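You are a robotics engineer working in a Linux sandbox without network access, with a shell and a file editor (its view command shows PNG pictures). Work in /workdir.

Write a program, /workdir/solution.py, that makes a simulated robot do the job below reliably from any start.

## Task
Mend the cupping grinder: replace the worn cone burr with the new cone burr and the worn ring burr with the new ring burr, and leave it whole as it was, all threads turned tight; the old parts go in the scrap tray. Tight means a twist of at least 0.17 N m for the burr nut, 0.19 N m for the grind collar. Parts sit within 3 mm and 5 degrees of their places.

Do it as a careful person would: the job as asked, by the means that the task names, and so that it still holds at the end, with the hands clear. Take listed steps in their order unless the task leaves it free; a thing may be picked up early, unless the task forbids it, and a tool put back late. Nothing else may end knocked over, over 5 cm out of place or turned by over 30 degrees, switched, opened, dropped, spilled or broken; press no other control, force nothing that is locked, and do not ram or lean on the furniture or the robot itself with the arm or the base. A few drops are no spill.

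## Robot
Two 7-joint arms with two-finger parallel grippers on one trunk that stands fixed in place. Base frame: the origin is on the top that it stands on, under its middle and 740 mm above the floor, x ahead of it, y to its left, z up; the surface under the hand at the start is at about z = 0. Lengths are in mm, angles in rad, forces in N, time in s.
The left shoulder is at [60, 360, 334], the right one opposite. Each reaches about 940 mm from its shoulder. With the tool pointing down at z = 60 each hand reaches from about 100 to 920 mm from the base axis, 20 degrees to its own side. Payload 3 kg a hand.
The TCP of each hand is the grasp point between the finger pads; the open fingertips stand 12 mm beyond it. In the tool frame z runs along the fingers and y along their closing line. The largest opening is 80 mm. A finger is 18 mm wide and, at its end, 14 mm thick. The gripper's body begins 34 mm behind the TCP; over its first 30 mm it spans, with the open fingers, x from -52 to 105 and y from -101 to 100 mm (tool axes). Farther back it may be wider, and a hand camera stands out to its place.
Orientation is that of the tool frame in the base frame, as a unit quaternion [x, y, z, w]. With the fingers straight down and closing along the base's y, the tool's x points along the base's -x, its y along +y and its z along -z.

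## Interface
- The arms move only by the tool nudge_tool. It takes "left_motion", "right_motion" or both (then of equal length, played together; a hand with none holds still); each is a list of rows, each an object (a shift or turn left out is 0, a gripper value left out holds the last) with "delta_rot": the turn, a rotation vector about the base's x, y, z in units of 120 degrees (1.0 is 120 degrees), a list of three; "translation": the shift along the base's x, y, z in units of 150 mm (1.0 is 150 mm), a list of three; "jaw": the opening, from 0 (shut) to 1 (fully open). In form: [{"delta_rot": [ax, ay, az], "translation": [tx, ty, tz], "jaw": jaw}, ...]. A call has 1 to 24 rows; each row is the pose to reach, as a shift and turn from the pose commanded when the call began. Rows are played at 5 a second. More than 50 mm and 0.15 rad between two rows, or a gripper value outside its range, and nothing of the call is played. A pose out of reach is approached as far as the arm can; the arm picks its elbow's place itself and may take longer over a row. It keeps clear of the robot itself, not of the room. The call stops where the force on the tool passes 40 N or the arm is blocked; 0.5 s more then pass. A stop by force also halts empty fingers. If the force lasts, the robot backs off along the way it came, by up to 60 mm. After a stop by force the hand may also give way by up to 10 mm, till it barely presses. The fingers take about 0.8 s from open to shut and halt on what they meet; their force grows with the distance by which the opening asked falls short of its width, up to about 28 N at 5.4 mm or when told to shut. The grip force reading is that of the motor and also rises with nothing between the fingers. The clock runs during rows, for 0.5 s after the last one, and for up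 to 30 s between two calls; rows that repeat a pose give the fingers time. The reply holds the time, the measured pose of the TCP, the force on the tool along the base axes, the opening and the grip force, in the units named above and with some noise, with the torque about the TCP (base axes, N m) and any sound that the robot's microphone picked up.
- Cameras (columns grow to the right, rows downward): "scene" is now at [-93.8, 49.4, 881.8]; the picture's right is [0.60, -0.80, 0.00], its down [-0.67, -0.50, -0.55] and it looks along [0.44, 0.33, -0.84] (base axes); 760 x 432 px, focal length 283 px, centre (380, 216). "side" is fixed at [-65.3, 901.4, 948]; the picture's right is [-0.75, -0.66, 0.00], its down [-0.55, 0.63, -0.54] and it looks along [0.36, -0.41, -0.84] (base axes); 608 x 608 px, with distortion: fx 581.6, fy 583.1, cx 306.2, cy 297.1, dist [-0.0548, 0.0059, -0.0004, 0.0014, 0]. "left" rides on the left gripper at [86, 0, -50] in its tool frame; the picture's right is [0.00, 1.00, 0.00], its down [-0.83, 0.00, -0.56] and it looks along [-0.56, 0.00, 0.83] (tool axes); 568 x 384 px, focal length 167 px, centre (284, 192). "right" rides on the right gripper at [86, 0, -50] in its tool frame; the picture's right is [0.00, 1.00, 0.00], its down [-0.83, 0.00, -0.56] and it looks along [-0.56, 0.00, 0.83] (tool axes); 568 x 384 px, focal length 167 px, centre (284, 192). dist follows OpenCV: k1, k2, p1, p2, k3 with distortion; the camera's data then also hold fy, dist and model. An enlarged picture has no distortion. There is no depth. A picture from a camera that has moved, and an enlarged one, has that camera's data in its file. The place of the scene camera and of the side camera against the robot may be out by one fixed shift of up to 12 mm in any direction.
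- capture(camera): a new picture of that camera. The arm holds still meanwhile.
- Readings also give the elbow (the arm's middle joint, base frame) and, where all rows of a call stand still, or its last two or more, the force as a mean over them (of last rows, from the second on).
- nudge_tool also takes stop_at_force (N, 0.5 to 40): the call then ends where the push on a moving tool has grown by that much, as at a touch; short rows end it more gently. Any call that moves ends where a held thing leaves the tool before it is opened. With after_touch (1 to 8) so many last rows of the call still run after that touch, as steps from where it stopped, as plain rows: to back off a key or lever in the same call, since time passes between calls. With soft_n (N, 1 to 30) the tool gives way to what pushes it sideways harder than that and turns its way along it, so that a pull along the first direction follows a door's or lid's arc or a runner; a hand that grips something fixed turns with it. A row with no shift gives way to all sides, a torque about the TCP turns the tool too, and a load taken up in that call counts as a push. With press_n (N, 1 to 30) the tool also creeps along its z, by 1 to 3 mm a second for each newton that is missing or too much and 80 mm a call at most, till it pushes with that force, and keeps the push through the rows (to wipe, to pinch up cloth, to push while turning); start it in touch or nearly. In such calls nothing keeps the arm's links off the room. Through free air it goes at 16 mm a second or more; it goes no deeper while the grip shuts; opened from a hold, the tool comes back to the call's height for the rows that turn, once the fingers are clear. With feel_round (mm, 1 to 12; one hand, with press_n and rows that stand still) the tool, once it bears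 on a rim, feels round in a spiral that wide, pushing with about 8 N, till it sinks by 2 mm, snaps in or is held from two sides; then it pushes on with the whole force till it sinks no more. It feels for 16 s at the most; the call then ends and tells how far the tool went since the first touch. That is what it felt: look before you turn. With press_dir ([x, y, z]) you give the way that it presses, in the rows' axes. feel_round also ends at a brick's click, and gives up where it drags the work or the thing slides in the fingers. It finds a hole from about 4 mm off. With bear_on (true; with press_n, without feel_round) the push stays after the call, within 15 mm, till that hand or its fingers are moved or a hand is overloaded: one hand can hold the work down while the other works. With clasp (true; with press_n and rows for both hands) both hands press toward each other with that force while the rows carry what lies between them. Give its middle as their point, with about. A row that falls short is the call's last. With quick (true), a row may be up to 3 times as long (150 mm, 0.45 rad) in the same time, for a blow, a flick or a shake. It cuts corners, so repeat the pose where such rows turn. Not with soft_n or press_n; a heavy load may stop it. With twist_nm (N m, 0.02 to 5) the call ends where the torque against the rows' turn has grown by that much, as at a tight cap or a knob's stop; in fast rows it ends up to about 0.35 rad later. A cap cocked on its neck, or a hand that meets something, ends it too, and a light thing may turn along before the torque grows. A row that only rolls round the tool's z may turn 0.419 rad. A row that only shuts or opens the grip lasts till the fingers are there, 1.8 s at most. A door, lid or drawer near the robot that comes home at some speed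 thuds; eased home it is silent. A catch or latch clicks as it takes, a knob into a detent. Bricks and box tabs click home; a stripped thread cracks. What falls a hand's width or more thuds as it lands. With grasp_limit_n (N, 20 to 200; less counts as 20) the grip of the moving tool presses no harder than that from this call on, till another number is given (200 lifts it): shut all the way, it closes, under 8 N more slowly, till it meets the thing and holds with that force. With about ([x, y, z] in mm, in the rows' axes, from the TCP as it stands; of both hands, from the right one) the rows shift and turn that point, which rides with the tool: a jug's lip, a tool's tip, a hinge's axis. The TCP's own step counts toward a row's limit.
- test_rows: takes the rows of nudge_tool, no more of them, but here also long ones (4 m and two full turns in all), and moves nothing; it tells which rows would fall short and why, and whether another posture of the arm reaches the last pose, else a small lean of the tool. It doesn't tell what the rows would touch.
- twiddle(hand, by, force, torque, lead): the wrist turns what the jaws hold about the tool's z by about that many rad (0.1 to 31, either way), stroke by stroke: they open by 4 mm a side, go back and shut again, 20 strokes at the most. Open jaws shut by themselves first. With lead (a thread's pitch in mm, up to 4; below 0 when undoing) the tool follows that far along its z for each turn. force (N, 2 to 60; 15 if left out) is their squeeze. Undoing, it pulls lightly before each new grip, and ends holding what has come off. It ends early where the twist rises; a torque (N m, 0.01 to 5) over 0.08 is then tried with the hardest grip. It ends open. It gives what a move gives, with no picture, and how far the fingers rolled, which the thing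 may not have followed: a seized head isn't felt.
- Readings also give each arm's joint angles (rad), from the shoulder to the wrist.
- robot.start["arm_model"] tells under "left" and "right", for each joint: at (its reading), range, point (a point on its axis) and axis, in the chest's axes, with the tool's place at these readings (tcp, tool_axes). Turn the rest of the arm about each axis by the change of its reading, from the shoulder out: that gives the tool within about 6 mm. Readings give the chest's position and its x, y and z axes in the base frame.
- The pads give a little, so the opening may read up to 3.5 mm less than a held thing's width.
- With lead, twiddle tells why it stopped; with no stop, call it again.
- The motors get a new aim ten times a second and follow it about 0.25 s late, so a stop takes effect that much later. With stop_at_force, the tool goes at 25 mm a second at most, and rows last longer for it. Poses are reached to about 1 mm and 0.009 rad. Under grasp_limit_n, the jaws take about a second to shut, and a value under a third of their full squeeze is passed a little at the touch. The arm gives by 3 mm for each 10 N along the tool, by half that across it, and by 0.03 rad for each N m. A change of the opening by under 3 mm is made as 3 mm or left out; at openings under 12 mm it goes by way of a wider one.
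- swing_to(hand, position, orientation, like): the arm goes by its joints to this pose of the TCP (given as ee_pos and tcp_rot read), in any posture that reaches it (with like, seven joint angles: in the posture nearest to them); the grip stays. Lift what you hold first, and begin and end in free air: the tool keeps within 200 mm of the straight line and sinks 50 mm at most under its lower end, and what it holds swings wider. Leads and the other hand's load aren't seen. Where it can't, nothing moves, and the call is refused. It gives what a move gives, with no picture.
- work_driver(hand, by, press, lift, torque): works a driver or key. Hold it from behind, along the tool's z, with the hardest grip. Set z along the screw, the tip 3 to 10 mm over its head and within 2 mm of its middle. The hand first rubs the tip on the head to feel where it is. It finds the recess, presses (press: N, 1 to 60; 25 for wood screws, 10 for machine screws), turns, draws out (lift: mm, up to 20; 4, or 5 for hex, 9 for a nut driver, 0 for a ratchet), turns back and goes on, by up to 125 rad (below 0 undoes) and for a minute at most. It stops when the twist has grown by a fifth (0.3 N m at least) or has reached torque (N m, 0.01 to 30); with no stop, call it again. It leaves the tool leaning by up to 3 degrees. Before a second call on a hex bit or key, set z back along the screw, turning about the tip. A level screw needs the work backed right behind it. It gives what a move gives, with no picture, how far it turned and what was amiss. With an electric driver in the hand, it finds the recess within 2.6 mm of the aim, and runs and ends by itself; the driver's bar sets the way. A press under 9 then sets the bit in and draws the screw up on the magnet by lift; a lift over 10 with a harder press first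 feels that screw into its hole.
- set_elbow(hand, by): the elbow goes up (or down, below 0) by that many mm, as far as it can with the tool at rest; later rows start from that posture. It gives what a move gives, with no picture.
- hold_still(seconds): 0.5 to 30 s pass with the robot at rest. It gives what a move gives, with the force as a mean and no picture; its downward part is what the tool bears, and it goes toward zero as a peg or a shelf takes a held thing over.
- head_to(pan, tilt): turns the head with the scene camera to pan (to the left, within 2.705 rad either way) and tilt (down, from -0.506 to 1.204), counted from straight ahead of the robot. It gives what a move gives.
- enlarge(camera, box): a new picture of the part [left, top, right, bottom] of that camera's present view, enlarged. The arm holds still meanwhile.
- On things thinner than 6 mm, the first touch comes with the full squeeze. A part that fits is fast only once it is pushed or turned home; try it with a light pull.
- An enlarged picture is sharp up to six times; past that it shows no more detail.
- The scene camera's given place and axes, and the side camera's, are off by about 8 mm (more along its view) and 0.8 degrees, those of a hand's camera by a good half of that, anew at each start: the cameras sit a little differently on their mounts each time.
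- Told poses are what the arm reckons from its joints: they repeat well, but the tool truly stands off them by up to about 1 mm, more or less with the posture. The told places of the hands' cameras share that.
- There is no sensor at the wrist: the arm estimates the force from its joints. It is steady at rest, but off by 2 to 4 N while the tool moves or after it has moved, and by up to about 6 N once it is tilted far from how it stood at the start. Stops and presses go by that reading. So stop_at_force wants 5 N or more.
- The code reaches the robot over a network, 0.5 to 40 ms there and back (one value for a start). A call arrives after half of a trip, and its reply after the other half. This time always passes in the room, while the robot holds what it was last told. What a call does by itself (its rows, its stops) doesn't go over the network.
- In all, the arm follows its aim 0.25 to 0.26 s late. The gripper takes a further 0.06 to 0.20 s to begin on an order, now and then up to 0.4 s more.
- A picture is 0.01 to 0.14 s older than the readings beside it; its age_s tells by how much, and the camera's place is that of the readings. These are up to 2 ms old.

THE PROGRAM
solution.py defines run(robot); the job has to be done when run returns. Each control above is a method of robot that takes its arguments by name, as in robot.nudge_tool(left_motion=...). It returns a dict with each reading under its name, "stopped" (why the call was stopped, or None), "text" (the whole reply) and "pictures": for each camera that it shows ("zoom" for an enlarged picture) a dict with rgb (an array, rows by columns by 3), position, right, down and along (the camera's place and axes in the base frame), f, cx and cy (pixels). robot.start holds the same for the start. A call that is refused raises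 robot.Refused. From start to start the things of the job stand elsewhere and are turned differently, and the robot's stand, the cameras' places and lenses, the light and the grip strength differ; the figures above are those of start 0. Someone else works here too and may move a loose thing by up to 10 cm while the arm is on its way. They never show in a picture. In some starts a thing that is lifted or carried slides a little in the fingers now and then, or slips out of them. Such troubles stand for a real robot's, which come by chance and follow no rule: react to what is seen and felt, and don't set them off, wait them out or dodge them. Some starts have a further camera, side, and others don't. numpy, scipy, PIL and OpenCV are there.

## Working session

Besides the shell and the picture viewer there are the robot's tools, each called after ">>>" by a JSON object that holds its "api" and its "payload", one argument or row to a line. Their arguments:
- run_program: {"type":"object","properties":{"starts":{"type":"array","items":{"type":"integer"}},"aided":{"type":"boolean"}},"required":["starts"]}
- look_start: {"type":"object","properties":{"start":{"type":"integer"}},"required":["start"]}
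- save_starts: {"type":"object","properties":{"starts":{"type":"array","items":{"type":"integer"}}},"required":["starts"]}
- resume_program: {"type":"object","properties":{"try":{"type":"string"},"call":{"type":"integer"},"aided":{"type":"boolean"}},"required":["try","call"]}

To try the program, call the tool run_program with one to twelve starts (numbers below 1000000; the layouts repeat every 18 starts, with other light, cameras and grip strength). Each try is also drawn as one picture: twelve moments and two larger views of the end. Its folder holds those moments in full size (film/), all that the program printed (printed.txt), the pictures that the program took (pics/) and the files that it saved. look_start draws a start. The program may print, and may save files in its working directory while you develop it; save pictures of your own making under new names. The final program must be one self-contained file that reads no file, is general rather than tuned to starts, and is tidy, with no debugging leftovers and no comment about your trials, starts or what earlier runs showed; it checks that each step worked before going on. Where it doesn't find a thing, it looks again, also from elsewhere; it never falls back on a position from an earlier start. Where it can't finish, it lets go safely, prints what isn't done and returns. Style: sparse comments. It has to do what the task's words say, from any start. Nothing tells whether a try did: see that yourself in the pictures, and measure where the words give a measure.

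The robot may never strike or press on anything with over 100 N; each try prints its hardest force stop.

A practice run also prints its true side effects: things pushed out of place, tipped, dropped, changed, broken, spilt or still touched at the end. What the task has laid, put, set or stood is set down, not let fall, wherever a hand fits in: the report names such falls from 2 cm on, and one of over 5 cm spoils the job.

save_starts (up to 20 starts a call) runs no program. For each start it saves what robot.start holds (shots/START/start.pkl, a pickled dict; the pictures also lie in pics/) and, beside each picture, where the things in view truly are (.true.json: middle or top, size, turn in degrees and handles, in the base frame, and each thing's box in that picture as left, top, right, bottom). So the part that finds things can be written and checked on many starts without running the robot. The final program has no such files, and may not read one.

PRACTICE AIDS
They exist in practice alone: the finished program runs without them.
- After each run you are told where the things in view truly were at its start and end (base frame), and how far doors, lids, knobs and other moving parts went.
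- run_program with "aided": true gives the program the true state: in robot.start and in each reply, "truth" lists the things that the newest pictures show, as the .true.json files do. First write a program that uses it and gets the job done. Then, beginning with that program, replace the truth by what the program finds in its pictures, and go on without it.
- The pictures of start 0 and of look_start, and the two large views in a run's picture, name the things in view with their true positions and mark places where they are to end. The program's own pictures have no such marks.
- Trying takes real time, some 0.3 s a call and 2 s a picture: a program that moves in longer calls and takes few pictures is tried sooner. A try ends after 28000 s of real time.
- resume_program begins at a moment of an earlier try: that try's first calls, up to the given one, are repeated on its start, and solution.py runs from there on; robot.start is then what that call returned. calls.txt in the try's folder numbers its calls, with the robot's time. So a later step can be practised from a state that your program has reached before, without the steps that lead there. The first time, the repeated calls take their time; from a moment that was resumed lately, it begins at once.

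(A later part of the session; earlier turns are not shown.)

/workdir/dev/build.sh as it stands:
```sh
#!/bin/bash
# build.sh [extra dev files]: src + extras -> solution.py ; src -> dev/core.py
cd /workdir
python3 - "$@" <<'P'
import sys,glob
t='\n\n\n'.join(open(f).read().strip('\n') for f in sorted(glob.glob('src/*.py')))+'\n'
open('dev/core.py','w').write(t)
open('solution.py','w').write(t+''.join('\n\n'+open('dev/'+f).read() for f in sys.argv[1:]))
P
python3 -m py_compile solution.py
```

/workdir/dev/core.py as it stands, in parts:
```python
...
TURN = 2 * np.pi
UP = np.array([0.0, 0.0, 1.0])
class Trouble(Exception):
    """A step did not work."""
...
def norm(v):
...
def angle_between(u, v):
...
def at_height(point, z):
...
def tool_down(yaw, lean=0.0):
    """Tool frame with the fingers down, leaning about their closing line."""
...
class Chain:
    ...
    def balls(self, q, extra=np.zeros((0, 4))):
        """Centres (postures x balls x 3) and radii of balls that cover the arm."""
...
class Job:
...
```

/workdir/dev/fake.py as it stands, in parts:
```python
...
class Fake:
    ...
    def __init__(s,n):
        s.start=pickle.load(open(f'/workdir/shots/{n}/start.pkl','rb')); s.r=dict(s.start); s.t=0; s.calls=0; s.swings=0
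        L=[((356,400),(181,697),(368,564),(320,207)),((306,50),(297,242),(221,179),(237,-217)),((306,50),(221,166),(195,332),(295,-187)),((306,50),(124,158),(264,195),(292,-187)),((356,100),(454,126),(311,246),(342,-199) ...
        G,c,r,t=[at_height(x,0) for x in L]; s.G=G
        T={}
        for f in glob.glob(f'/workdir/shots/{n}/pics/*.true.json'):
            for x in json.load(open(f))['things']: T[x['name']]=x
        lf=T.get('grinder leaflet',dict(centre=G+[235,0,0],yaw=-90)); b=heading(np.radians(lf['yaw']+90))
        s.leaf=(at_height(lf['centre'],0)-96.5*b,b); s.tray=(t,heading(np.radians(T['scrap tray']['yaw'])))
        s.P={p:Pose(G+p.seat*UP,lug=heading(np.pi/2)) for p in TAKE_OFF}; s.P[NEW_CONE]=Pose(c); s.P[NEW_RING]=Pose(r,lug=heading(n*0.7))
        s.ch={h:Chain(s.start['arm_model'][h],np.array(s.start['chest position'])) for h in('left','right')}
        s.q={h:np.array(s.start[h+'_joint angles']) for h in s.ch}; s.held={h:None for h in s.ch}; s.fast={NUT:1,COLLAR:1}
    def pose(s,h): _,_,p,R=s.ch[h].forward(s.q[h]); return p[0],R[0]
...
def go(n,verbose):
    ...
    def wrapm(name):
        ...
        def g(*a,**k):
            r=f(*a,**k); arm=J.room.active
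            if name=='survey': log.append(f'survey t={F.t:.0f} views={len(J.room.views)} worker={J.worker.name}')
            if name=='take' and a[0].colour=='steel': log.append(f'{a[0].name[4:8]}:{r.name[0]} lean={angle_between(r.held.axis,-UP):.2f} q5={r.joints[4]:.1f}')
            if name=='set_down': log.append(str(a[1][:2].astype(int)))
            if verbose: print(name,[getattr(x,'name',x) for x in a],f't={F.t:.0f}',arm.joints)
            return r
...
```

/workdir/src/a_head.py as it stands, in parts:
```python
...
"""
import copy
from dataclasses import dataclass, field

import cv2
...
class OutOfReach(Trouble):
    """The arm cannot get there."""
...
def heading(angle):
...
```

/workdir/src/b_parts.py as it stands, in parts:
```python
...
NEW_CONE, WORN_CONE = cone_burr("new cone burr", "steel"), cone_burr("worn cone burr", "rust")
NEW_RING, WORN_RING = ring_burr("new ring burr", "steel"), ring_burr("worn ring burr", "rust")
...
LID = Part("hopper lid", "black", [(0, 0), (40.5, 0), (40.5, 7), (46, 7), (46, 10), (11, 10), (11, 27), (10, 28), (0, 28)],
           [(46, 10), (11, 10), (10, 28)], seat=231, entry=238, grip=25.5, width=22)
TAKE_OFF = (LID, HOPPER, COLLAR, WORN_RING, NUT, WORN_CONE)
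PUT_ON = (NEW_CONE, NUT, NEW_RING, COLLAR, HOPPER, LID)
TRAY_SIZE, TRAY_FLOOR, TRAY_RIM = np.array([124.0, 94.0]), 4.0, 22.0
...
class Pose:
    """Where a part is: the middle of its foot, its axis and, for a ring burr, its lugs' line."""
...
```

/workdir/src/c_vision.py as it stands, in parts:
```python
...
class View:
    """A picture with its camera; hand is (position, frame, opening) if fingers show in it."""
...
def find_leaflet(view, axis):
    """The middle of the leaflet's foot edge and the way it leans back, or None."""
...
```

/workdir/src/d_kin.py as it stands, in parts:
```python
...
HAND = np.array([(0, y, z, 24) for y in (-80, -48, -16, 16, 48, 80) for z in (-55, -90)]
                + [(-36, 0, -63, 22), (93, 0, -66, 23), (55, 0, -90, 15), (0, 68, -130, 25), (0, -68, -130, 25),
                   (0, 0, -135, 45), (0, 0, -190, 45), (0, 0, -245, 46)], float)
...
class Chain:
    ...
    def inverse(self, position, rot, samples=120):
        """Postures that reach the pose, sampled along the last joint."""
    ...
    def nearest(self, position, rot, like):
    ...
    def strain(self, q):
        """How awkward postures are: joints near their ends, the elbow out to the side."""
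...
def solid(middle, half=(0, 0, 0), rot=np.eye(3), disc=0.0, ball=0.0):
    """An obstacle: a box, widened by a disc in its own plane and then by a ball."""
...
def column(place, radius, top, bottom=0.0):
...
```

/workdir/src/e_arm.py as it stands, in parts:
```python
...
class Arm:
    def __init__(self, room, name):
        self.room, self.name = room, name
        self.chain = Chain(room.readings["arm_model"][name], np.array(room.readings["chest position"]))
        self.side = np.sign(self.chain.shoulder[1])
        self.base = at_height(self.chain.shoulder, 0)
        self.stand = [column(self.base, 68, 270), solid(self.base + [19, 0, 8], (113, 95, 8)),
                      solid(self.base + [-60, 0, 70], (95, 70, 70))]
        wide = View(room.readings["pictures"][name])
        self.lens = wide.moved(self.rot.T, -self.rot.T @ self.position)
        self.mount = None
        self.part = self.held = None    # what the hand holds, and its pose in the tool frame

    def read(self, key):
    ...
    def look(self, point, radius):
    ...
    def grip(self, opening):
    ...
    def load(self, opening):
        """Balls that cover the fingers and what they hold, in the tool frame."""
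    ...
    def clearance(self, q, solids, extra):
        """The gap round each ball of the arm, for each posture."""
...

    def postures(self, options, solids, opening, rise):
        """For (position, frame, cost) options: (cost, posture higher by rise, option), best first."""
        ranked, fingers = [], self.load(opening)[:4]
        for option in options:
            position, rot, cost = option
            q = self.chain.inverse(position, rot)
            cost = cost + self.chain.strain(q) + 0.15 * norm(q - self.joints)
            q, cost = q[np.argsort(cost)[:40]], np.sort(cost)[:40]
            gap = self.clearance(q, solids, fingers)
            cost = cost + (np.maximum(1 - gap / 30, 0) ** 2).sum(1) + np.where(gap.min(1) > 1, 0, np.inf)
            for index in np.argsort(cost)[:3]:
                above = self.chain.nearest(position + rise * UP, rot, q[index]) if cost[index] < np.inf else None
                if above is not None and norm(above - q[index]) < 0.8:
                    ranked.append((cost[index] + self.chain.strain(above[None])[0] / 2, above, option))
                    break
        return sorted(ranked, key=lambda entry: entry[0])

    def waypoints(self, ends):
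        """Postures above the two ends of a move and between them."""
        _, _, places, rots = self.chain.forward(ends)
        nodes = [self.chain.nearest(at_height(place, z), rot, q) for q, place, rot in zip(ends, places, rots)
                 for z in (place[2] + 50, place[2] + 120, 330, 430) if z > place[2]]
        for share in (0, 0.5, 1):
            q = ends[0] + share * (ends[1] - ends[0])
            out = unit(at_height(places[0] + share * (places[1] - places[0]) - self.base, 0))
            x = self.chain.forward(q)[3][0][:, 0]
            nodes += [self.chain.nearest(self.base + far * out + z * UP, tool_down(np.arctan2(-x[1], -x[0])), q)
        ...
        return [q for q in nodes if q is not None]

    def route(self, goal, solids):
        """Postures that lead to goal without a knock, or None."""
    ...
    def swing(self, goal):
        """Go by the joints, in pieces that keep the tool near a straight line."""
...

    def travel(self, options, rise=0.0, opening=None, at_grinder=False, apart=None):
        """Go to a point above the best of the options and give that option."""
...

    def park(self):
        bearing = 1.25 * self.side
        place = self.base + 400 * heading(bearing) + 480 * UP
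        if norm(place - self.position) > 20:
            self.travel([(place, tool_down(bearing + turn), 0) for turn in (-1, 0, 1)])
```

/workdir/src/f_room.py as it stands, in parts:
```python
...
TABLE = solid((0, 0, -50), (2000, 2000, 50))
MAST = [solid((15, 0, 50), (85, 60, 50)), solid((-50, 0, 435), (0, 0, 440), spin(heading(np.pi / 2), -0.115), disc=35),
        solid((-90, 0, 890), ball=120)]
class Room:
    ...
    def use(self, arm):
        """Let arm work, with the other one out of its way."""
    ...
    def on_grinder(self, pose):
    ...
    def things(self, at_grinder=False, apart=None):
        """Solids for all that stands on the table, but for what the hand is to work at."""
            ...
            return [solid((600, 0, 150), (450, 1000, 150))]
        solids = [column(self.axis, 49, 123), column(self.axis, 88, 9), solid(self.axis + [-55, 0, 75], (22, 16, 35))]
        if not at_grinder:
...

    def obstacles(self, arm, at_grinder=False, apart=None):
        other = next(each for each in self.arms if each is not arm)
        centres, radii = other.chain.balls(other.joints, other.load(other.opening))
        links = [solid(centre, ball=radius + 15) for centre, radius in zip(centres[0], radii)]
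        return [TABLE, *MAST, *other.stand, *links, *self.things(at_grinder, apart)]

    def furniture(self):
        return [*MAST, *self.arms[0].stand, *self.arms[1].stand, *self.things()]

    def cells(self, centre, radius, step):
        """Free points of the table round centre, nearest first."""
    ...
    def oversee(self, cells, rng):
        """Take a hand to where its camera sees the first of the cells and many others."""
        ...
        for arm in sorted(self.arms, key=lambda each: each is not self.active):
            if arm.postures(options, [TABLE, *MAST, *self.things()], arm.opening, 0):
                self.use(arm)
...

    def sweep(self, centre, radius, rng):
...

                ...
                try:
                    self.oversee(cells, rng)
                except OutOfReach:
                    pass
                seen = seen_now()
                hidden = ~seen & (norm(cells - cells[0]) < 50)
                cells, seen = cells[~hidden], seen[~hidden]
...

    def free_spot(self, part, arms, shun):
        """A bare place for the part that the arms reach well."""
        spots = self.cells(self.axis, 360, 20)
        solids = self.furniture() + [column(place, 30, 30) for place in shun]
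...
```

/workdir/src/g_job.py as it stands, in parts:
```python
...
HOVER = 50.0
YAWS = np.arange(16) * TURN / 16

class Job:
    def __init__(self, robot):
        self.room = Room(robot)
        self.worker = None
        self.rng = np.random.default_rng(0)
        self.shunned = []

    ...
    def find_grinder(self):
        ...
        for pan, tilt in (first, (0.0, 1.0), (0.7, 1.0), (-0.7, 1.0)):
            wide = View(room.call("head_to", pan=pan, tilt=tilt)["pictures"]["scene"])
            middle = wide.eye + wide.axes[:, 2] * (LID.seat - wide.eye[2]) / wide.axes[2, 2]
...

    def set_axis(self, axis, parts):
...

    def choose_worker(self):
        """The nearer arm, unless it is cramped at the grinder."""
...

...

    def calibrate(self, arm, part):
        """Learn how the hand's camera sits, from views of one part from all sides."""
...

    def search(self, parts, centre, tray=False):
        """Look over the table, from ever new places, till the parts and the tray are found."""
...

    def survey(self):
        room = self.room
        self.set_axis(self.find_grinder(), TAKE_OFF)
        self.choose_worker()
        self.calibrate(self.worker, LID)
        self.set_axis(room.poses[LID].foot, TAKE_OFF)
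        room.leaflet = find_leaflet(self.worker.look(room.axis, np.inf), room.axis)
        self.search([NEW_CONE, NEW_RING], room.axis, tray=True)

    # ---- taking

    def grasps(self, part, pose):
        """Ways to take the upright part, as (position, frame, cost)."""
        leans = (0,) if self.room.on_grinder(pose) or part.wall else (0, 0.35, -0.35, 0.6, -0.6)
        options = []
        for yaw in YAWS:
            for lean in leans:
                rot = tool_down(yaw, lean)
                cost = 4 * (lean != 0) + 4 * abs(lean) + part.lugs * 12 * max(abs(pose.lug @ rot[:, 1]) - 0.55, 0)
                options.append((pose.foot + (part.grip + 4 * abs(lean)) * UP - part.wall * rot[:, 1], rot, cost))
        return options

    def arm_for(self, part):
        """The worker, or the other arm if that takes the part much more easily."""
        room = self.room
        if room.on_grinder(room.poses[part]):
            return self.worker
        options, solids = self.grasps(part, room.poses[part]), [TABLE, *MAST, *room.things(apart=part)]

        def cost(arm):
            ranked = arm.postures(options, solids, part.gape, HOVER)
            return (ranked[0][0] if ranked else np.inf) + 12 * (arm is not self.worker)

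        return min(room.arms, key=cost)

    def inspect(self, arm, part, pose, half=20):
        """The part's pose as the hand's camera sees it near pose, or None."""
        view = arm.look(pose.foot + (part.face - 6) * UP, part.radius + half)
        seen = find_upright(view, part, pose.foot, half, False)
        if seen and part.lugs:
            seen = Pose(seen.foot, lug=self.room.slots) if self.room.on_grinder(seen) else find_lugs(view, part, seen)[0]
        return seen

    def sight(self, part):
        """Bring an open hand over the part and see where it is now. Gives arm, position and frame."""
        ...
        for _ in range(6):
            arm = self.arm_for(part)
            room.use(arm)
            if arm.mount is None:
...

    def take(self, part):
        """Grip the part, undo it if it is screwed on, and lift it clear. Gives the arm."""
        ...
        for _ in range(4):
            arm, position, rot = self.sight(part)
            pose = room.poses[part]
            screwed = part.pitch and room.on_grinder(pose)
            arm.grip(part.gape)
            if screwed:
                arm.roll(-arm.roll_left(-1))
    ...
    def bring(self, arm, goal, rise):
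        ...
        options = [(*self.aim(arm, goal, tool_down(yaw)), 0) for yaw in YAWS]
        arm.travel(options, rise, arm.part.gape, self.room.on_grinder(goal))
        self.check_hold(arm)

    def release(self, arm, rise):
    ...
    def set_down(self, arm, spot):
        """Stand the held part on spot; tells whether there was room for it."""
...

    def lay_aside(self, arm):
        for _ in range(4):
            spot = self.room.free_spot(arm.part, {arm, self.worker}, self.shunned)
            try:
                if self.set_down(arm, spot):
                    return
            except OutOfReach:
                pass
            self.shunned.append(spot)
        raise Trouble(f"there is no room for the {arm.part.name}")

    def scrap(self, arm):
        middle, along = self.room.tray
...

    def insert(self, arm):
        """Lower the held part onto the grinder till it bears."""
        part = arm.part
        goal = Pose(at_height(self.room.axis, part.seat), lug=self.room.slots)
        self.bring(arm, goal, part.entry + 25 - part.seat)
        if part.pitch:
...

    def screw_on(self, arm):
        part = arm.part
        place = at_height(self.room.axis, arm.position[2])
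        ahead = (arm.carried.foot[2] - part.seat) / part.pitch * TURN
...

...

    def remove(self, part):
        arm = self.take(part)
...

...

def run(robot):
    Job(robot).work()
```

View /workdir/pics/m.png

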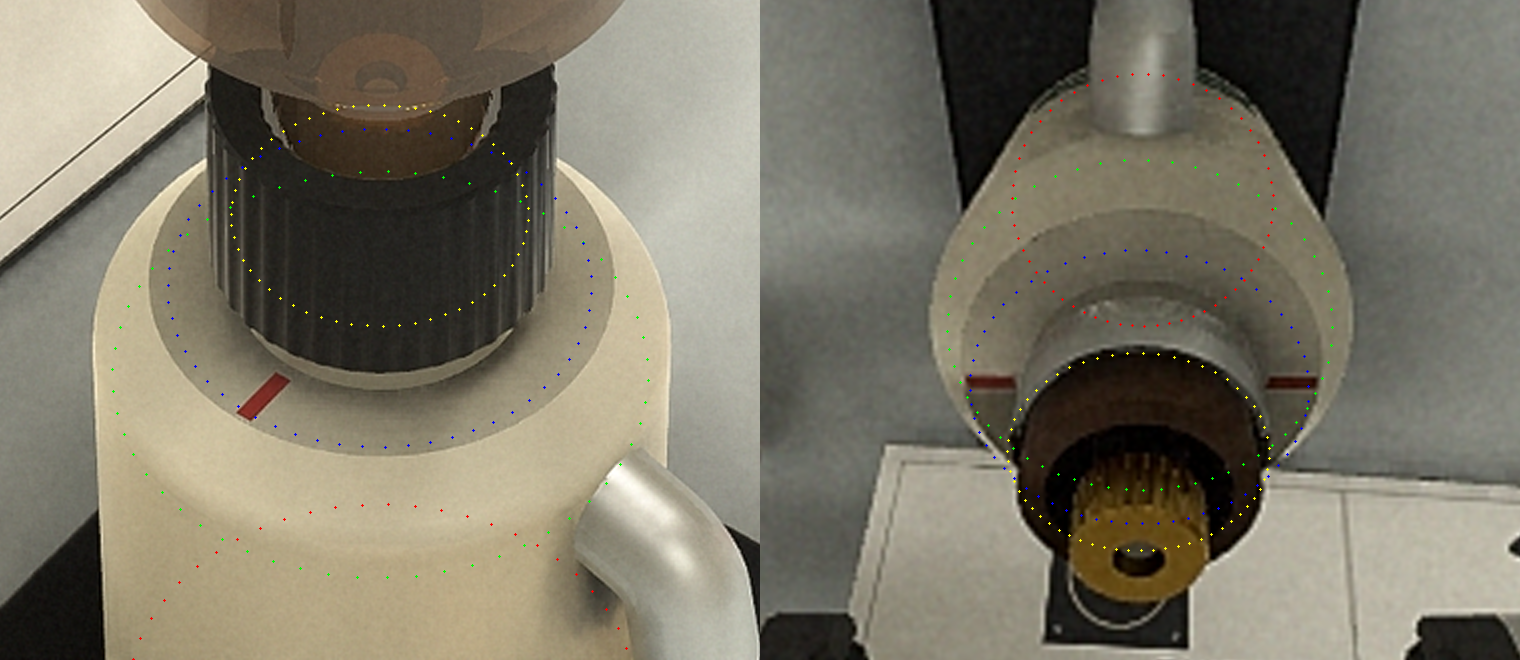

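```bash
cd /workdir; python3 - <<'E'
def sub(p,*pairs):
    s=open(p).read()
    for a,b in pairs:
        assert s.count(a)==1,(a,s.count(a)); s=s.replace(a,b)
    open(p,'w').write(s)
open('/workdir/dev/sub.py','w').write('''def sub(p,*pairs):
    p='/workdir/'+p; s=open(p).read()
    for a,b in pairs:
        assert s.count(a)==1,(a,s.count(a)); s=s.replace(a,b)
    open(p,'w').write(s)
def between(p,a,b,new):
    p='/workdir/'+p; s=open(p).read(); assert s.count(a)==1,(a,s.count(a)); i=s.index(a); j=s.index(b,i+1) if b else len(s)
    open(p,'w').write(s[:i]+new+s[j:])
''')
E
cd dev; python3 - <<'E'
from sub import *
sub('src/f_room.py',("solids = [column(self.axis, 49, 123), column(self.axis, 88, 9), solid(self.axis + [-55, 0, 75], (22, 16, 35))]",
 "solids = [solid(self.axis, (0, 0, 102), disc=37, ball=14), solid(self.axis, (72, 58, 10)),\n                  solid(self.axis + [-65, 0, 65], (25, 16, 35))]"),
 ("spots = self.cells(self.axis, 360, 20)","spots = self.cells(self.axis, 335, 20)"))
sub('src/d_kin.py',("(-36, 0, -63, 22)","(-34, 0, -56, 21), (-34, 0, -85, 21)"))
sub('src/e_arm.py',("        self.mount = None\n","        self.mount = self.axis = None   # how its camera sits, and where it has the grinder's axis\n"))
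between('src/e_arm.py',"    def postures(","    def waypoints(",'''    def postures(self, options, solids, opening, rise):
        """For (position, frame, cost) options: (cost, posture higher by rise, option), best first."""
        ranked, fingers = [], self.load(opening)[:4]
        for option in sorted(options, key=lambda each: each[2]):
            position, rot, cost = option
            if len(ranked) > 3 and cost > ranked[3][0]:
                break
            q = self.chain.inverse(position, rot)
            cost = cost + self.chain.strain(q) + 0.15 * norm(q - self.joints)
            q, cost = q[np.argsort(cost)[:40]], np.sort(cost)[:40]
            gap = self.clearance(q, solids, fingers)
            cost = cost + (np.maximum(1 - gap / 25, 0) ** 3).sum(1) * 2 + np.where(gap.min(1) > 1, 0, np.inf)
            for index in np.argsort(cost)[:min(3, np.isfinite(cost).sum())]:
                above = self.chain.nearest(position + rise * UP, rot, q[index])
                if (above is not None and norm(above - q[index]) < 0.8
                        and self.clearance(np.linspace(q[index], above, 4), solids, fingers).min() > 1):
                    ranked.append((cost[index] + self.chain.strain(above[None])[0] / 2, above, option))
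                    ranked.sort(key=lambda entry: entry[0])
                    break
        return ranked

''')
sub('src/g_job.py',("        self.worker = None\n",""))
between('src/g_job.py',"    def choose_worker(","    def calibrate(","")
between('src/g_job.py',"    def survey(","    # ---- taking",'''    def survey(self):
        room = self.room
        self.set_axis(self.find_grinder(), TAKE_OFF)
        costs = {arm: self.effort(arm, LID, room.poses[LID]) for arm in room.arms}
        for arm in sorted(room.arms, key=costs.get, reverse=True):
            if costs[arm] < 4 or arm is min(costs, key=costs.get):
                room.use(arm)
                self.calibrate(arm, LID)
                self.set_axis(room.poses[LID].foot, TAKE_OFF)
                arm.axis = room.axis
        room.leaflet = find_leaflet(room.active.look(room.axis, np.inf), room.axis)
        self.search([NEW_CONE, NEW_RING], room.axis, tray=True)

''')
between('src/g_job.py',"    def grasps(","    def inspect(",'''    def grasps(self, part, pose):
        """Ways to take the upright part, as (position, frame, cost)."""
        leans = (0,) if self.room.on_grinder(pose) or part.wall else (0, 0.3, -0.3, 0.5, -0.5, 0.65, -0.65)
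        options = []
        for yaw in YAWS:
            for lean in leans:
                rot = tool_down(yaw, lean)
                cost = 4 * (lean != 0) + 4 * abs(lean) + part.lugs * 12 * max(abs(pose.lug @ rot[:, 1]) - 0.55, 0)
                options.append((pose.foot + (part.grip + 4 * abs(lean)) * UP - part.wall * rot[:, 1], rot, cost))
        return options

    def effort(self, arm, part, pose):
        """How awkward it is for the arm to grip the part at pose."""
        solids = [TABLE, *MAST, *self.room.things(self.room.on_grinder(pose), part)]
        ranked = arm.postures(self.grasps(part, pose), solids, part.width + 7, HOVER)
        return ranked[0][0] if ranked else np.inf

    def serves(self, arm, part, goal):
        """The arm's effort to put the part at goal; infinite if it cannot."""
        if goal is None:
            return 0.0
        return np.inf if self.room.on_grinder(goal) and arm.axis is None else self.effort(arm, part, goal)

    def arm_for(self, part, goal):
        def cost(arm):
            onward = min(self.serves(arm, part, goal), 12)
            return self.effort(arm, part, self.room.poses[part]) + onward + (arm is not self.room.active)

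        return min(self.room.arms, key=cost)

''')
sub('src/g_job.py',("YAWS = np.arange(16) * TURN / 16","YAWS = np.arange(24) * TURN / 24"),
 ("def sight(self, part):","def sight(self, part, goal):"),("self.arm_for(part)\n","self.arm_for(part, goal)\n"),
 ("def take(self, part):","def take(self, part, goal):"),("self.sight(part)","self.sight(part, goal)"),
 ("arm.travel(options, rise, arm.part.gape,","arm.travel(options, rise, arm.part.width + 7,"),
 ("""        arm.grip(part.gape)
        arm.part, self""","""        arm.grip(part.width + 8 + 10 * bool(part.wall))
        arm.part, self"""),
 ("def lay_aside(self, arm):","def lay_aside(self, arm, takers):"),("{arm, self.worker}","takers"),
 ("goal = Pose(at_height(self.room.axis, part.seat), lug=self.room.slots)\n        self.bring","goal = Pose(at_height(arm.axis, part.seat), lug=self.room.slots)\n        self.bring"),
 ("place = at_height(self.room.axis, arm.position[2])","place = at_height(arm.axis, arm.position[2])"))
between('src/g_job.py',"    def scrap(","    def insert(","")
between('src/g_job.py',"    def remove(","def run(",'''    def fetch(self, part, goal):
        """Get the part upright into a hand that can take it to goal, setting it down on the way if need be."""
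        for _ in range(4):
            arm = self.take(part, goal)
            serves = self.serves(arm, part, goal) < np.inf
            if serves and angle_between(arm.held.axis, -UP) < 0.15:
                return arm
            self.lay_aside(arm, [arm] if serves else self.room.arms)
        raise Trouble(f"no hand gets a good hold of the {part.name}")

    def remove(self, part):
        arm = self.take(part, None)
        self.lay_aside(arm, [arm])

    def scrap(self, part):
        middle, along = self.room.tray
        spot = middle + (22 if part.lugs else -34) * along + TRAY_FLOOR * UP
        if not self.set_down(self.fetch(part, Pose(spot)), spot):
            raise Trouble("the scrap tray is not free")

    def install(self, part):
        seat = Pose(at_height(self.room.axis, part.seat), lug=self.room.slots)
        arm = self.fetch(part, seat)
        self.insert(arm)
        if part.pitch:
            self.screw_on(arm)
        self.release(arm, HOVER)
        self.room.poses[part] = seat
        self.inspect(arm, part, seat)

    def work(self):
        self.survey()
        for part in TAKE_OFF:
            (self.scrap if part.colour == "rust" else self.remove)(part)
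        for part in PUT_ON:
            self.install(part)
        self.room.active.park()


''')
sub('dev/fake.py',(" worker={J.worker.name}",""),("if name=='take' and a[0].colour=='steel': log.append(f'{a[0].name[4:8]}:{r.name[0]} lean={angle_between(r.held.axis,-UP):.2f} q5={r.joints[4]:.1f}')","if name=='take': log.append(f'{a[0].name.split()[1]}:{r.name[0]}'+'L'*int(angle_between(r.held.axis,-UP)>.1)+'F'*int(abs(r.joints[4])>1.6))"),
 ("lf=T.get('grinder leaflet',dict(centre=G+[235,0,0],yaw=-90))","lf=T.get('grinder leaflet') or {0:dict(centre=G+[258,35,0],yaw=-98),2:dict(centre=G+[185,-97,0],yaw=-94),4:dict(centre=G+[261,37,0],yaw=-97),12:dict(centre=G+[207,-80,0],yaw=-96)}[n%18]"))
E
./build.sh; export OMP_NUM_THREADS=1; cat > fk.sh <<'E'
#!/bin/bash
cd /workdir/dev; export OMP_NUM_THREADS=1; python3 fake.py 0 1 2 3 4 5 6 7 8 > /tmp/a.txt 2>&1 & python3 fake.py 9 10 11 12 13 14 15 16 17 > /tmp/b.txt 2>&1; wait; cat /tmp/a.txt /tmp/b.txt | tr -s ' '
E
chmod +x fk.sh; ./fk.sh
```

```text
0 OK t=556 calls=368 swings=63 cpu=16 survey t=22 views=7 lid:l [336 720] hopper:r [496 100] collar:l [456 640] ring:l [326 185] nut:l [456 540] cone:l [310 239] cone:l nut:l ring:l collar:l hopper:l lid:l
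1 OK t=594 calls=386 swings=82 cpu=17 survey t=47 views=5 lid:r [ 446 -190] hopper:r [ 326 -110] collar:r [166 110] ring:l [ 248 -235] nut:l [186 -70] cone:l [ 219 -187] cone:r nut:rF ring:r collar:r hopper:r lid:r
2 OK t=625 calls=404 swings=87 cpu=23 survey t=47 views=4 lid:r [326 250] hopper:r [186 -70] collar:r [166 110] ring:r [ 293 -208] nut:r [326 -70] cone:r [ 296 -153] cone:r nut:r ring:rL [226 190] ring:r collar:r hopper:l lid:r
3 OK t=599 calls=387 swings=85 cpu=21 survey t=48 views=3 lid:r [286 310] hopper:r [186 -90] collar:r [ 426 -210] ring:r [ 284 -207] nut:r [326 -70] cone:r [ 303 -154] cone:r nut:r ring:r collar:r hopper:l lid:lF
4 OK t=557 calls=379 swings=74 cpu=17 survey t=48 views=6 lid:r [216 -60] hopper:r [ 536 -180] collar:r [396 -60] ring:r [ 333 -219] nut:r [196 180] cone:r [ 355 -167] cone:r nut:r ring:r collar:r hopper:r lid:r
5 OutOfReach('the right arm has no way there') t=412 calls=282 swings=50 cpu=12 survey t=48 views=6 lid:r [256 -80] hopper:r [ 536 -160] collar:r [416 -60] ring:r [ 401 -258] nut:r [356 240] cone:r [ 377 -208] cone:r nut:r
6 OK t=568 calls=376 swings=72 cpu=18 survey t=47 views=5 lid:r [356 240] hopper:r [ 416 -300] collar:r [ 356 -160] ring:l [ 226 -222] nut:l [196 -60] cone:l [ 206 -170] cone:lF nut:l ring:l collar:l hopper:l lid:r
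7 OK t=579 calls=385 swings=76 cpu=17 survey t=48 views=10 lid:r [ 416 -140] hopper:r [216 -40] collar:r [276 240] ring:l [ 217 -237] nut:l [336 -40] cone:l [ 220 -182] cone:lF nut:l ring:r collar:r hopper:r lid:r
8 OutOfReach('the left arm has no way there') t=172 calls=132 swings=34 cpu=6 survey t=48 views=5 lid:r [ 306 -110] hopper:r [426 230] collar:r [166 150] ring:l
9 OK t=578 calls=375 swings=75 cpu=15 survey t=48 views=2 lid:r [356 160] hopper:r [ 416 -300] collar:r [296 280] ring:r [ 283 -217] nut:r [ 416 -160] cone:l [ 284 -162] cone:lF nut:l ring:l collar:lF hopper:l lid:l
10 OK t=571 calls=378 swings=77 cpu=19 survey t=48 views=1 lid:l [ 416 -300] hopper:l [ 436 -140] collar:l [ 156 -160] ring:l [ 338 -204] nut:l [216 -80] cone:l [ 316 -152] cone:l nut:l ring:r collar:l hopper:l lid:l
11 OutOfReach('the right arm has no way there') t=431 calls=296 swings=58 cpu=12 survey t=52 views=12 lid:r [236 20] hopper:r [156 160] collar:r [356 60] ring:r [413 -98] nut:r [ 276 -100] cone:r [415 -43] cone:lF nut:r
12 OK t=559 calls=375 swings=72 cpu=17 survey t=48 views=4 lid:r [316 160] hopper:r [ 376 -140] collar:r [276 280] ring:l [ 270 -265] nut:l [ 216 -120] cone:l [ 304 -221] cone:l nut:l ring:r collar:r hopper:r lid:r
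13 OutOfReach('the left arm has no way there') t=183 calls=140 swings=37 cpu=8 survey t=48 views=10 lid:r [ 256 -110] hopper:r [256 190] collar:r [136 190] ring:l
14 OK t=575 calls=376 swings=75 cpu=17 survey t=47 views=2 lid:l [476 310] hopper:l [ 256 -110] collar:l [376 190] ring:l [ 369 -244] nut:l [396 -90] cone:l [ 335 -199] cone:lF nut:l ring:lF collar:l hopper:l lid:l
15 OutOfReach('the right arm has no way there') t=430 calls=293 swings=59 cpu=13 survey t=48 views=7 lid:r [356 260] hopper:r [216 -40] collar:r [396 -60] ring:r [ 284 -220] nut:r [196 160] cone:r [ 292 -165] cone:r nut:r
16 OutOfReach('the right arm has no way there') t=571 calls=363 swings=87 cpu=27 survey t=33 views=8 lid:r [126 170] hopper:r [326 30] collar:r [226 30] ring:r [244 122] nut:r [346 230] cone:r [255 177] cone:lF [146 70] cone:r nut:r ring:l [346 230] ring:r
17 OK t=599 calls=410 swings=83 cpu=24 survey t=53 views=13 lid:r [306 -10] hopper:r [186 30] collar:r [ 366 -170] ring:r [ 239 -173] nut:r [326 270] cone:r [ 259 -121] cone:r nut:r ring:rL [286 290] ring:r collar:r hopper:r lid:r
```

```bash
cd /workdir/dev; python3 - <<'E'
from sub import *
between('src/e_arm.py',"    def park(",None,'''    def park(self):
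        if abs(self.joints - self.parked).max() > 0.05:
            self.follow(self.parked)
''')
between('src/e_arm.py',"    def travel(","    def park(",'''    def follow(self, goal):
        path = self.route(goal, self.room.obstacles(self))
        if path is None:
            raise OutOfReach(f"the {self.name} arm has no way there")
        for q in path:
            self.swing(q)

    def travel(self, options, rise=0.0, opening=None, at_grinder=False, apart=None):
        """Go to a point above the best of the options and give that option."""
        opening = self.opening if opening is None else opening
        for _, q, option in self.postures(options, self.room.obstacles(self, at_grinder, apart), opening, rise)[:4]:
            with suppress(OutOfReach):
                self.follow(q)
                return option
        raise OutOfReach(f"the {self.name} arm cannot get there")

''')
sub('src/e_arm.py',("        self.side = np.sign(self.chain.shoulder[1])\n",""),
("        wide = View(","""        bearing = 1.25 * np.sign(self.base[1])
        q = self.chain.inverse(self.base + 400 * heading(bearing) + 480 * UP, tool_down(bearing))
        self.parked = q[(self.chain.strain(q) + 0.15 * norm(q - self.joints)).argmin()]
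        wide = View("""))
sub('src/a_head.py',("import copy\n","import copy\nfrom contextlib import suppress\n"))
between('src/f_room.py',"    def obstacles(","    def furniture(",'''    def obstacles(self, arm, at_grinder=False, apart=None):
        """Solids for all that the arm may hit; the other arm counts as parked if it is the one at work."""
        other = next(each for each in self.arms if each is not arm)
        centres, radii = other.chain.balls(other.parked if other is self.active else other.joints)
        links = [solid(centre, ball=radius + 8) for centre, radius in zip(centres[0], radii)]
        return [TABLE, *MAST, *other.stand, *links, *self.things(at_grinder, apart)]

''')
sub('src/f_room.py',("arm.postures(options, [TABLE, *MAST, *self.things()], arm.opening, 0)","arm.postures(options, self.obstacles(arm), arm.opening, 0)"),
("""                try:
                    self.oversee(cells, rng)
                except OutOfReach:
                    pass
""","""                with suppress(OutOfReach):
                    self.oversee(cells, rng)
"""))
sub('src/g_job.py',("solids = [TABLE, *MAST, *self.room.things(self.room.on_grinder(pose), part)]","solids = self.room.obstacles(arm, self.room.on_grinder(pose), part)"),
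("arm.postures(self.grasps(part, pose), solids, part.width + 7, HOVER)","arm.postures(self.grasps(part, pose), solids, opening, HOVER)"),
("def effort(self, arm, part, pose):","def effort(self, arm, part, pose, opening):"),
("self.effort(arm, part, goal)","self.effort(arm, part, goal, part.width + 7)"),
("self.effort(arm, part, self.room.poses[part])","self.effort(arm, part, self.room.poses[part], part.gape)"),
("self.effort(arm, LID, room.poses[LID])","self.effort(arm, LID, room.poses[LID], LID.gape)"),
("""            try:
                if self.set_down(arm, spot):
                    return
            except OutOfReach:
                pass
""","""            with suppress(OutOfReach):
                if self.set_down(arm, spot):
                    return
"""))
E
./build.sh; ./fk.sh
```

```text
0 OK t=558 calls=367 swings=62 cpu=19 survey t=24 views=7 lid:l [336 720] hopper:r [496 100] collar:l [456 640] ring:l [326 185] nut:l [456 540] cone:l [310 239] cone:l nut:l ring:l collar:l hopper:l lid:l
1 OK t=597 calls=388 swings=83 cpu=22 survey t=51 views=5 lid:r [ 446 -190] hopper:r [ 326 -110] collar:r [166 110] ring:l [ 248 -235] nut:l [186 -70] cone:l [ 219 -187] cone:r nut:rF ring:r collar:r hopper:r lid:r
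2 OK t=629 calls=404 swings=87 cpu=29 survey t=50 views=4 lid:r [326 250] hopper:r [186 -70] collar:r [166 110] ring:r [ 293 -208] nut:r [326 -70] cone:r [ 296 -153] cone:r nut:r ring:rL [226 190] ring:r collar:r hopper:l lid:r
3 OK t=602 calls=387 swings=85 cpu=26 survey t=51 views=3 lid:r [286 310] hopper:r [186 -90] collar:r [ 426 -210] ring:r [ 284 -207] nut:r [326 -70] cone:r [ 303 -154] cone:r nut:r ring:r collar:r hopper:l lid:lF
4 OK t=560 calls=379 swings=74 cpu=20 survey t=50 views=6 lid:r [216 -60] hopper:r [ 536 -180] collar:r [396 -60] ring:r [ 333 -219] nut:r [196 180] cone:r [ 355 -167] cone:r nut:r ring:r collar:r hopper:r lid:r
5 OK t=604 calls=404 swings=85 cpu=24 survey t=50 views=6 lid:r [256 -80] hopper:r [ 536 -160] collar:r [416 -60] ring:r [ 401 -258] nut:r [356 240] cone:r [ 377 -208] cone:r nut:r ring:lLF [396 260] ring:r collar:r hopper:r lid:r
6 OK t=574 calls=380 swings=76 cpu=21 survey t=50 views=5 lid:l [396 300] hopper:l [ 356 -160] collar:l [336 180] ring:l [ 226 -222] nut:l [196 -60] cone:l [ 206 -170] cone:lF nut:l ring:l collar:r hopper:r lid:r
7 OK t=580 calls=385 swings=76 cpu=20 survey t=50 views=10 lid:r [ 416 -140] hopper:r [216 -40] collar:r [276 240] ring:l [ 217 -237] nut:l [336 -40] cone:l [ 220 -182] cone:lF nut:l ring:r collar:r hopper:r lid:r
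8 OutOfReach('the right arm cannot get there') t=168 calls=129 swings=31 cpu=9 survey t=51 views=5 lid:r [ 306 -110] hopper:r [426 230] collar:r [166 150] ring:r
9 OK t=581 calls=375 swings=75 cpu=19 survey t=50 views=2 lid:r [356 160] hopper:r [ 416 -300] collar:r [296 280] ring:r [ 283 -217] nut:r [ 416 -160] cone:l [ 284 -162] cone:lF nut:l ring:l collar:lF hopper:l lid:l
10 OK t=579 calls=380 swings=79 cpu=23 survey t=51 views=1 lid:r [ 416 -300] hopper:r [ 436 -140] collar:r [316 260] ring:l [ 338 -204] nut:l [216 -80] cone:l [ 316 -152] cone:l nut:l ring:r collar:r hopper:r lid:r
11 OK t=610 calls=412 swings=87 cpu=24 survey t=55 views=12 lid:r [236 20] hopper:r [156 160] collar:r [356 60] ring:r [413 -98] nut:r [ 276 -100] cone:r [415 -43] cone:lF nut:r ring:lLF [416 400] ring:l collar:r hopper:r lid:r
12 OK t=562 calls=375 swings=72 cpu=22 survey t=50 views=4 lid:r [316 160] hopper:r [ 376 -140] collar:r [276 280] ring:l [ 270 -265] nut:l [ 216 -120] cone:l [ 304 -221] cone:l nut:l ring:r collar:r hopper:r lid:r
13 OutOfReach('the right arm cannot get there') t=179 calls=137 swings=34 cpu=10 survey t=52 views=10 lid:r [ 256 -110] hopper:r [256 190] collar:r [136 190] ring:r
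14 OK t=584 calls=380 swings=78 cpu=20 survey t=50 views=2 lid:r [416 210] hopper:r [256 -90] collar:r [396 -90] ring:l [ 369 -244] nut:l [496 330] cone:l [ 335 -199] cone:lF nut:l ring:lF collar:l hopper:l lid:l
15 OK t=603 calls=404 swings=83 cpu=24 survey t=50 views=7 lid:r [356 260] hopper:r [216 -40] collar:r [396 -60] ring:r [ 284 -220] nut:r [196 160] cone:r [ 292 -165] cone:r nut:r ring:lLF [516 320] ring:l collar:l hopper:l lid:lF
16 OK t=712 calls=445 swings=110 cpu=36 survey t=36 views=8 lid:r [126 170] hopper:r [326 30] collar:r [226 30] ring:r [244 122] nut:r [346 230] cone:r [255 177] cone:lF [146 70] cone:r nut:r ring:l [346 230] ring:r collar:r hopper:r lid:r
17 OK t=595 calls=397 swings=84 cpu=26 survey t=56 views=13 lid:r [306 -10] hopper:r [186 30] collar:r [ 366 -170] ring:r [ 239 -173] nut:r [326 270] cone:r [ 259 -121] cone:r nut:r ring:r collar:r hopper:r lid:r
```

```bash
cd /workdir/dev; cat > t_tray.py <<'E'
from fake import *
for n in (8,13,6,7,1):
  for b in (1.25,1.57,1.9,2.2):
    F=Fake(n); J=Job(F); R=J.room; F.room=R
    J.set_axis(F.G,()); R.leaflet=F.leaf; R.tray=F.tray
    L,Rr=R.arms; R.active=Rr
    q=Rr.chain.inverse(Rr.base+400*heading(-b)+480*UP,tool_down(-b)); Rr.parked=q[(Rr.chain.strain(q)+.15*norm(q-Rr.joints)).argmin()]
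    print(n,b,Rr.parked,[round(float(J.effort(L,p,Pose(F.tray[0]+d*F.tray[1]+4*UP),p.width+7)),1) for p,d in ((WORN_RING,22),(WORN_CONE,-34),(WORN_RING,-22),(WORN_CONE,34))])
E
python3 t_tray.py
```

```text
8 1.25 [-1.1 -0.5 -0.1  2.2 -0.1  1.5  0.1] [7.3, 0.7, 1.7, 8.1]
8 1.57 [-1.4 -0.5 -0.1  2.2 -0.1  1.5  0.1] [7.3, 0.7, 1.7, 8.1]
8 1.9 [-1.7 -0.5 -0.1  2.2 -0.1  1.5  0.1] [2.3, 0.7, 1.7, 8.1]
8 2.2 [-2.  -0.5 -0.1  2.2 -0.1  1.5  0.1] [2.2, 0.7, 1.7, 3.4]
13 1.25 [-1.1 -0.5 -0.1  2.2 -0.1  1.5  0.1] [7.5, 0.7, 5.7, 6.7]
13 1.57 [-1.4 -0.5 -0.1  2.2 -0.1  1.5  0.1] [7.5, 0.7, 5.7, 6.7]
13 1.9 [-1.7 -0.5 -0.1  2.2 -0.1  1.5  0.1] [6.0, 0.7, 5.7, 2.0]
13 2.2 [-2.  -0.5 -0.1  2.2 -0.1  1.5  0.1] [6.0, 0.7, 5.7, 2.0]
6 1.25 [-1.1 -0.5 -0.1  2.2 -0.1  1.5  0.1] [1.6, 0.7, 1.6, 0.7]
6 1.57 [-1.4 -0.5 -0.1  2.2 -0.1  1.5  0.1] [1.6, 0.7, 1.6, 0.7]
6 1.9 [-1.7 -0.5 -0.1  2.2 -0.1  1.5  0.1] [1.6, 0.7, 1.6, 0.7]
6 2.2 [-2.  -0.5 -0.1  2.2 -0.1  1.5  0.1] [1.6, 0.7, 1.6, 0.7]
7 1.25 [-1.1 -0.5 -0.1  2.2 -0.1  1.5  0.1] [2.2, 0.7, 2.2, 0.9]
7 1.57 [-1.4 -0.5 -0.1  2.2 -0.1  1.5  0.1] [2.2, 0.7, 2.2, 0.9]
7 1.9 [-1.7 -0.5 -0.1  2.2 -0.1  1.5  0.1] [2.2, 0.7, 2.2, 0.9]
7 2.2 [-2.  -0.5 -0.1  2.2 -0.1  1.5  0.1] [2.2, 0.7, 2.2, 0.9]
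1 1.25 [-1.1 -0.5 -0.1  2.2 -0.1  1.5  0.1] [1.7, 0.7, 1.7, 0.7]
1 1.57 [-1.4 -0.5 -0.1  2.2 -0.1  1.5  0.1] [1.7, 0.7, 1.7, 0.7]
1 1.9 [-1.7 -0.5 -0.1  2.2 -0.1  1.5  0.1] [1.7, 0.7, 1.7, 0.7]
1 2.2 [-2.  -0.5 -0.1  2.2 -0.1  1.5  0.1] [1.7, 0.7, 1.7, 0.7]
```

```bash
cd /workdir/dev; python3 - <<'E'
from sub import *
sub('src/e_arm.py',("bearing = 1.25 *","bearing = 1.9 *"))
between('src/g_job.py',"    def effort(","    def inspect(",'''    def effort(self, arm, part, pose, options):
        """How awkward the best of the options is for the arm; infinite if it has none."""
        ranked = arm.postures(options, self.room.obstacles(arm, self.room.on_grinder(pose), part), part.width + 8, HOVER)
        return ranked[0][0] if ranked else np.inf

    def serves(self, arm, part, goal):
        """The arm's effort to put the part at goal."""
        if self.room.on_grinder(goal) and arm.axis is None:
            return np.inf
        place = goal.foot + part.grip * UP
        return self.effort(arm, part, goal, [(place - part.wall * rot[:, 1], rot, 0) for rot in map(tool_down, YAWS)])

    def arm_for(self, part, goal):
        def cost(arm):
            onward = min(self.serves(arm, part, goal), 12) if goal else 0
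            return self.effort(arm, part, pose, self.grasps(part, pose)) + onward + (arm is not self.room.active)

        pose = self.room.poses[part]
        return min(self.room.arms, key=cost)

''')
sub('src/g_job.py',("self.effort(arm, LID, room.poses[LID], LID.gape)","self.effort(arm, LID, lid, self.grasps(LID, lid))"),
("        costs = {arm","        lid = room.poses[LID]\n        costs = {arm"),
("""        spot = middle + (22 if part.lugs else -34) * along + TRAY_FLOOR * UP
        if not self.set_down(self.fetch(part, Pose(spot)), spot):""","""        ends = [Pose(middle + way * (56 - part.radius - 11) * along + TRAY_FLOOR * UP) for way in (1, -1)]
        goal = min(ends, key=lambda end: min(self.serves(arm, part, end) for arm in self.room.arms))
        if not self.set_down(self.fetch(part, goal), goal.foot):"""))
E
./build.sh; ./fk.sh
```

```text
0 OK t=572 calls=374 swings=69 cpu=22 survey t=28 views=7 lid:l [336 720] hopper:r [496 100] collar:l [456 640] ring:l [326 184] nut:l [456 540] cone:l [310 236] cone:l nut:l ring:l collar:l hopper:l lid:l
1 OK t=649 calls=416 swings=98 cpu=28 survey t=58 views=5 lid:r [ 446 -190] hopper:r [ 326 -110] collar:r [166 110] ring:r [ 224 -196] nut:r [166 -10] cone:r [366 190] cone:l [ 252 -243] cone:r nut:r ring:r collar:r hopper:r lid:r
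2 OK t=641 calls=408 swings=91 cpu=31 survey t=58 views=4 lid:r [326 250] hopper:r [186 -70] collar:r [166 110] ring:r [ 293 -210] nut:r [326 -70] cone:r [ 296 -156] cone:r nut:r ring:rL [226 190] ring:r collar:r hopper:l lid:lF
3 OK t=615 calls=391 swings=89 cpu=31 survey t=58 views=3 lid:r [286 310] hopper:r [186 -90] collar:r [ 426 -210] ring:r [ 299 -164] nut:r [326 -70] cone:r [ 281 -216] cone:r nut:r ring:r collar:r hopper:l lid:lF
4 OK t=568 calls=384 swings=79 cpu=26 survey t=57 views=6 lid:r [216 -60] hopper:r [ 536 -180] collar:r [396 -60] ring:r [ 351 -177] nut:r [196 180] cone:r [ 329 -227] cone:r nut:r ring:r collar:r hopper:r lid:r
5 OK t=614 calls=408 swings=89 cpu=29 survey t=57 views=6 lid:r [256 -80] hopper:r [ 536 -160] collar:r [416 -60] ring:r [ 381 -217] nut:r [356 240] cone:r [ 405 -266] cone:r nut:r ring:lLF [396 260] ring:r collar:r hopper:r lid:r
6 OK t=587 calls=384 swings=80 cpu=26 survey t=56 views=5 lid:l [396 300] hopper:l [ 356 -160] collar:l [336 180] ring:l [ 210 -180] nut:l [196 -60] cone:l [ 230 -230] cone:lF nut:l ring:l collar:r hopper:r lid:r
7 OK t=599 calls=397 swings=88 cpu=24 survey t=57 views=10 lid:r [ 416 -140] hopper:r [216 -40] collar:r [276 240] ring:r [ 220 -192] nut:r [196 160] cone:l [ 217 -246] cone:lF nut:r ring:r collar:r hopper:r lid:r
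8 Trouble('no hand gets a good hold of the worn cone burr') t=349 calls=265 swings=51 cpu=16 survey t=58 views=5 lid:r [ 306 -110] hopper:r [426 230] collar:r [166 150] ring:l [ 204 -230] nut:l [186 -70] cone:l [ 366 -210] cone:l [ 366 -210] cone:l [ 366 -210] cone:l [ 366 -210]
9 OK t=576 calls=375 swings=75 cpu=22 survey t=56 views=2 lid:l [356 160] hopper:l [ 416 -220] collar:l [476 220] ring:l [ 284 -172] nut:l [216 -60] cone:l [ 283 -226] cone:lF nut:l ring:l collar:l hopper:l lid:l
10 OK t=567 calls=371 swings=70 cpu=23 survey t=56 views=1 lid:l [ 416 -300] hopper:l [ 436 -140] collar:l [ 156 -160] ring:l [ 320 -162] nut:l [216 -80] cone:l [ 342 -212] cone:l nut:l ring:lF collar:l hopper:l lid:l
11 OK t=610 calls=407 swings=82 cpu=26 survey t=62 views=12 lid:r [236 20] hopper:r [156 160] collar:r [356 60] ring:r [414 -53] nut:r [ 276 -100] cone:r [ 412 -107] cone:lF nut:l ring:lLF [416 400] ring:l collar:r hopper:r lid:r
12 OK t=575 calls=378 swings=75 cpu=26 survey t=56 views=4 lid:r [316 160] hopper:r [ 376 -140] collar:r [276 280] ring:l [ 269 -266] nut:l [ 216 -120] cone:l [ 303 -223] cone:l nut:l ring:r collar:r hopper:r lid:r
13 OutOfReach('the right arm has no way there') t=175 calls=128 swings=34 cpu=9 survey t=59 views=10 lid:r [ 256 -110] hopper:r [256 190] collar:r [136 190]
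14 OK t=581 calls=377 swings=76 cpu=24 survey t=55 views=2 lid:r [416 210] hopper:r [256 -90] collar:r [396 -90] ring:l [ 341 -208] nut:l [496 330] cone:l [ 374 -251] cone:lF nut:l ring:lF collar:l hopper:l lid:l
15 OK t=616 calls=411 swings=90 cpu=30 survey t=57 views=7 lid:r [356 260] hopper:r [216 -40] collar:r [396 -60] ring:r [ 284 -222] nut:r [196 160] cone:r [ 292 -168] cone:r nut:r ring:lLF [516 320] ring:l collar:l hopper:l lid:lF
16 OutOfReach('the right arm cannot get there') t=86 calls=55 swings=33 cpu=14 survey t=81 views=13
17 OK t=589 calls=392 swings=79 cpu=27 survey t=64 views=13 lid:r [306 -10] hopper:r [186 30] collar:r [ 366 -170] ring:r [ 238 -174] nut:r [326 270] cone:r [ 258 -124] cone:r nut:r ring:r collar:r hopper:r lid:r
```

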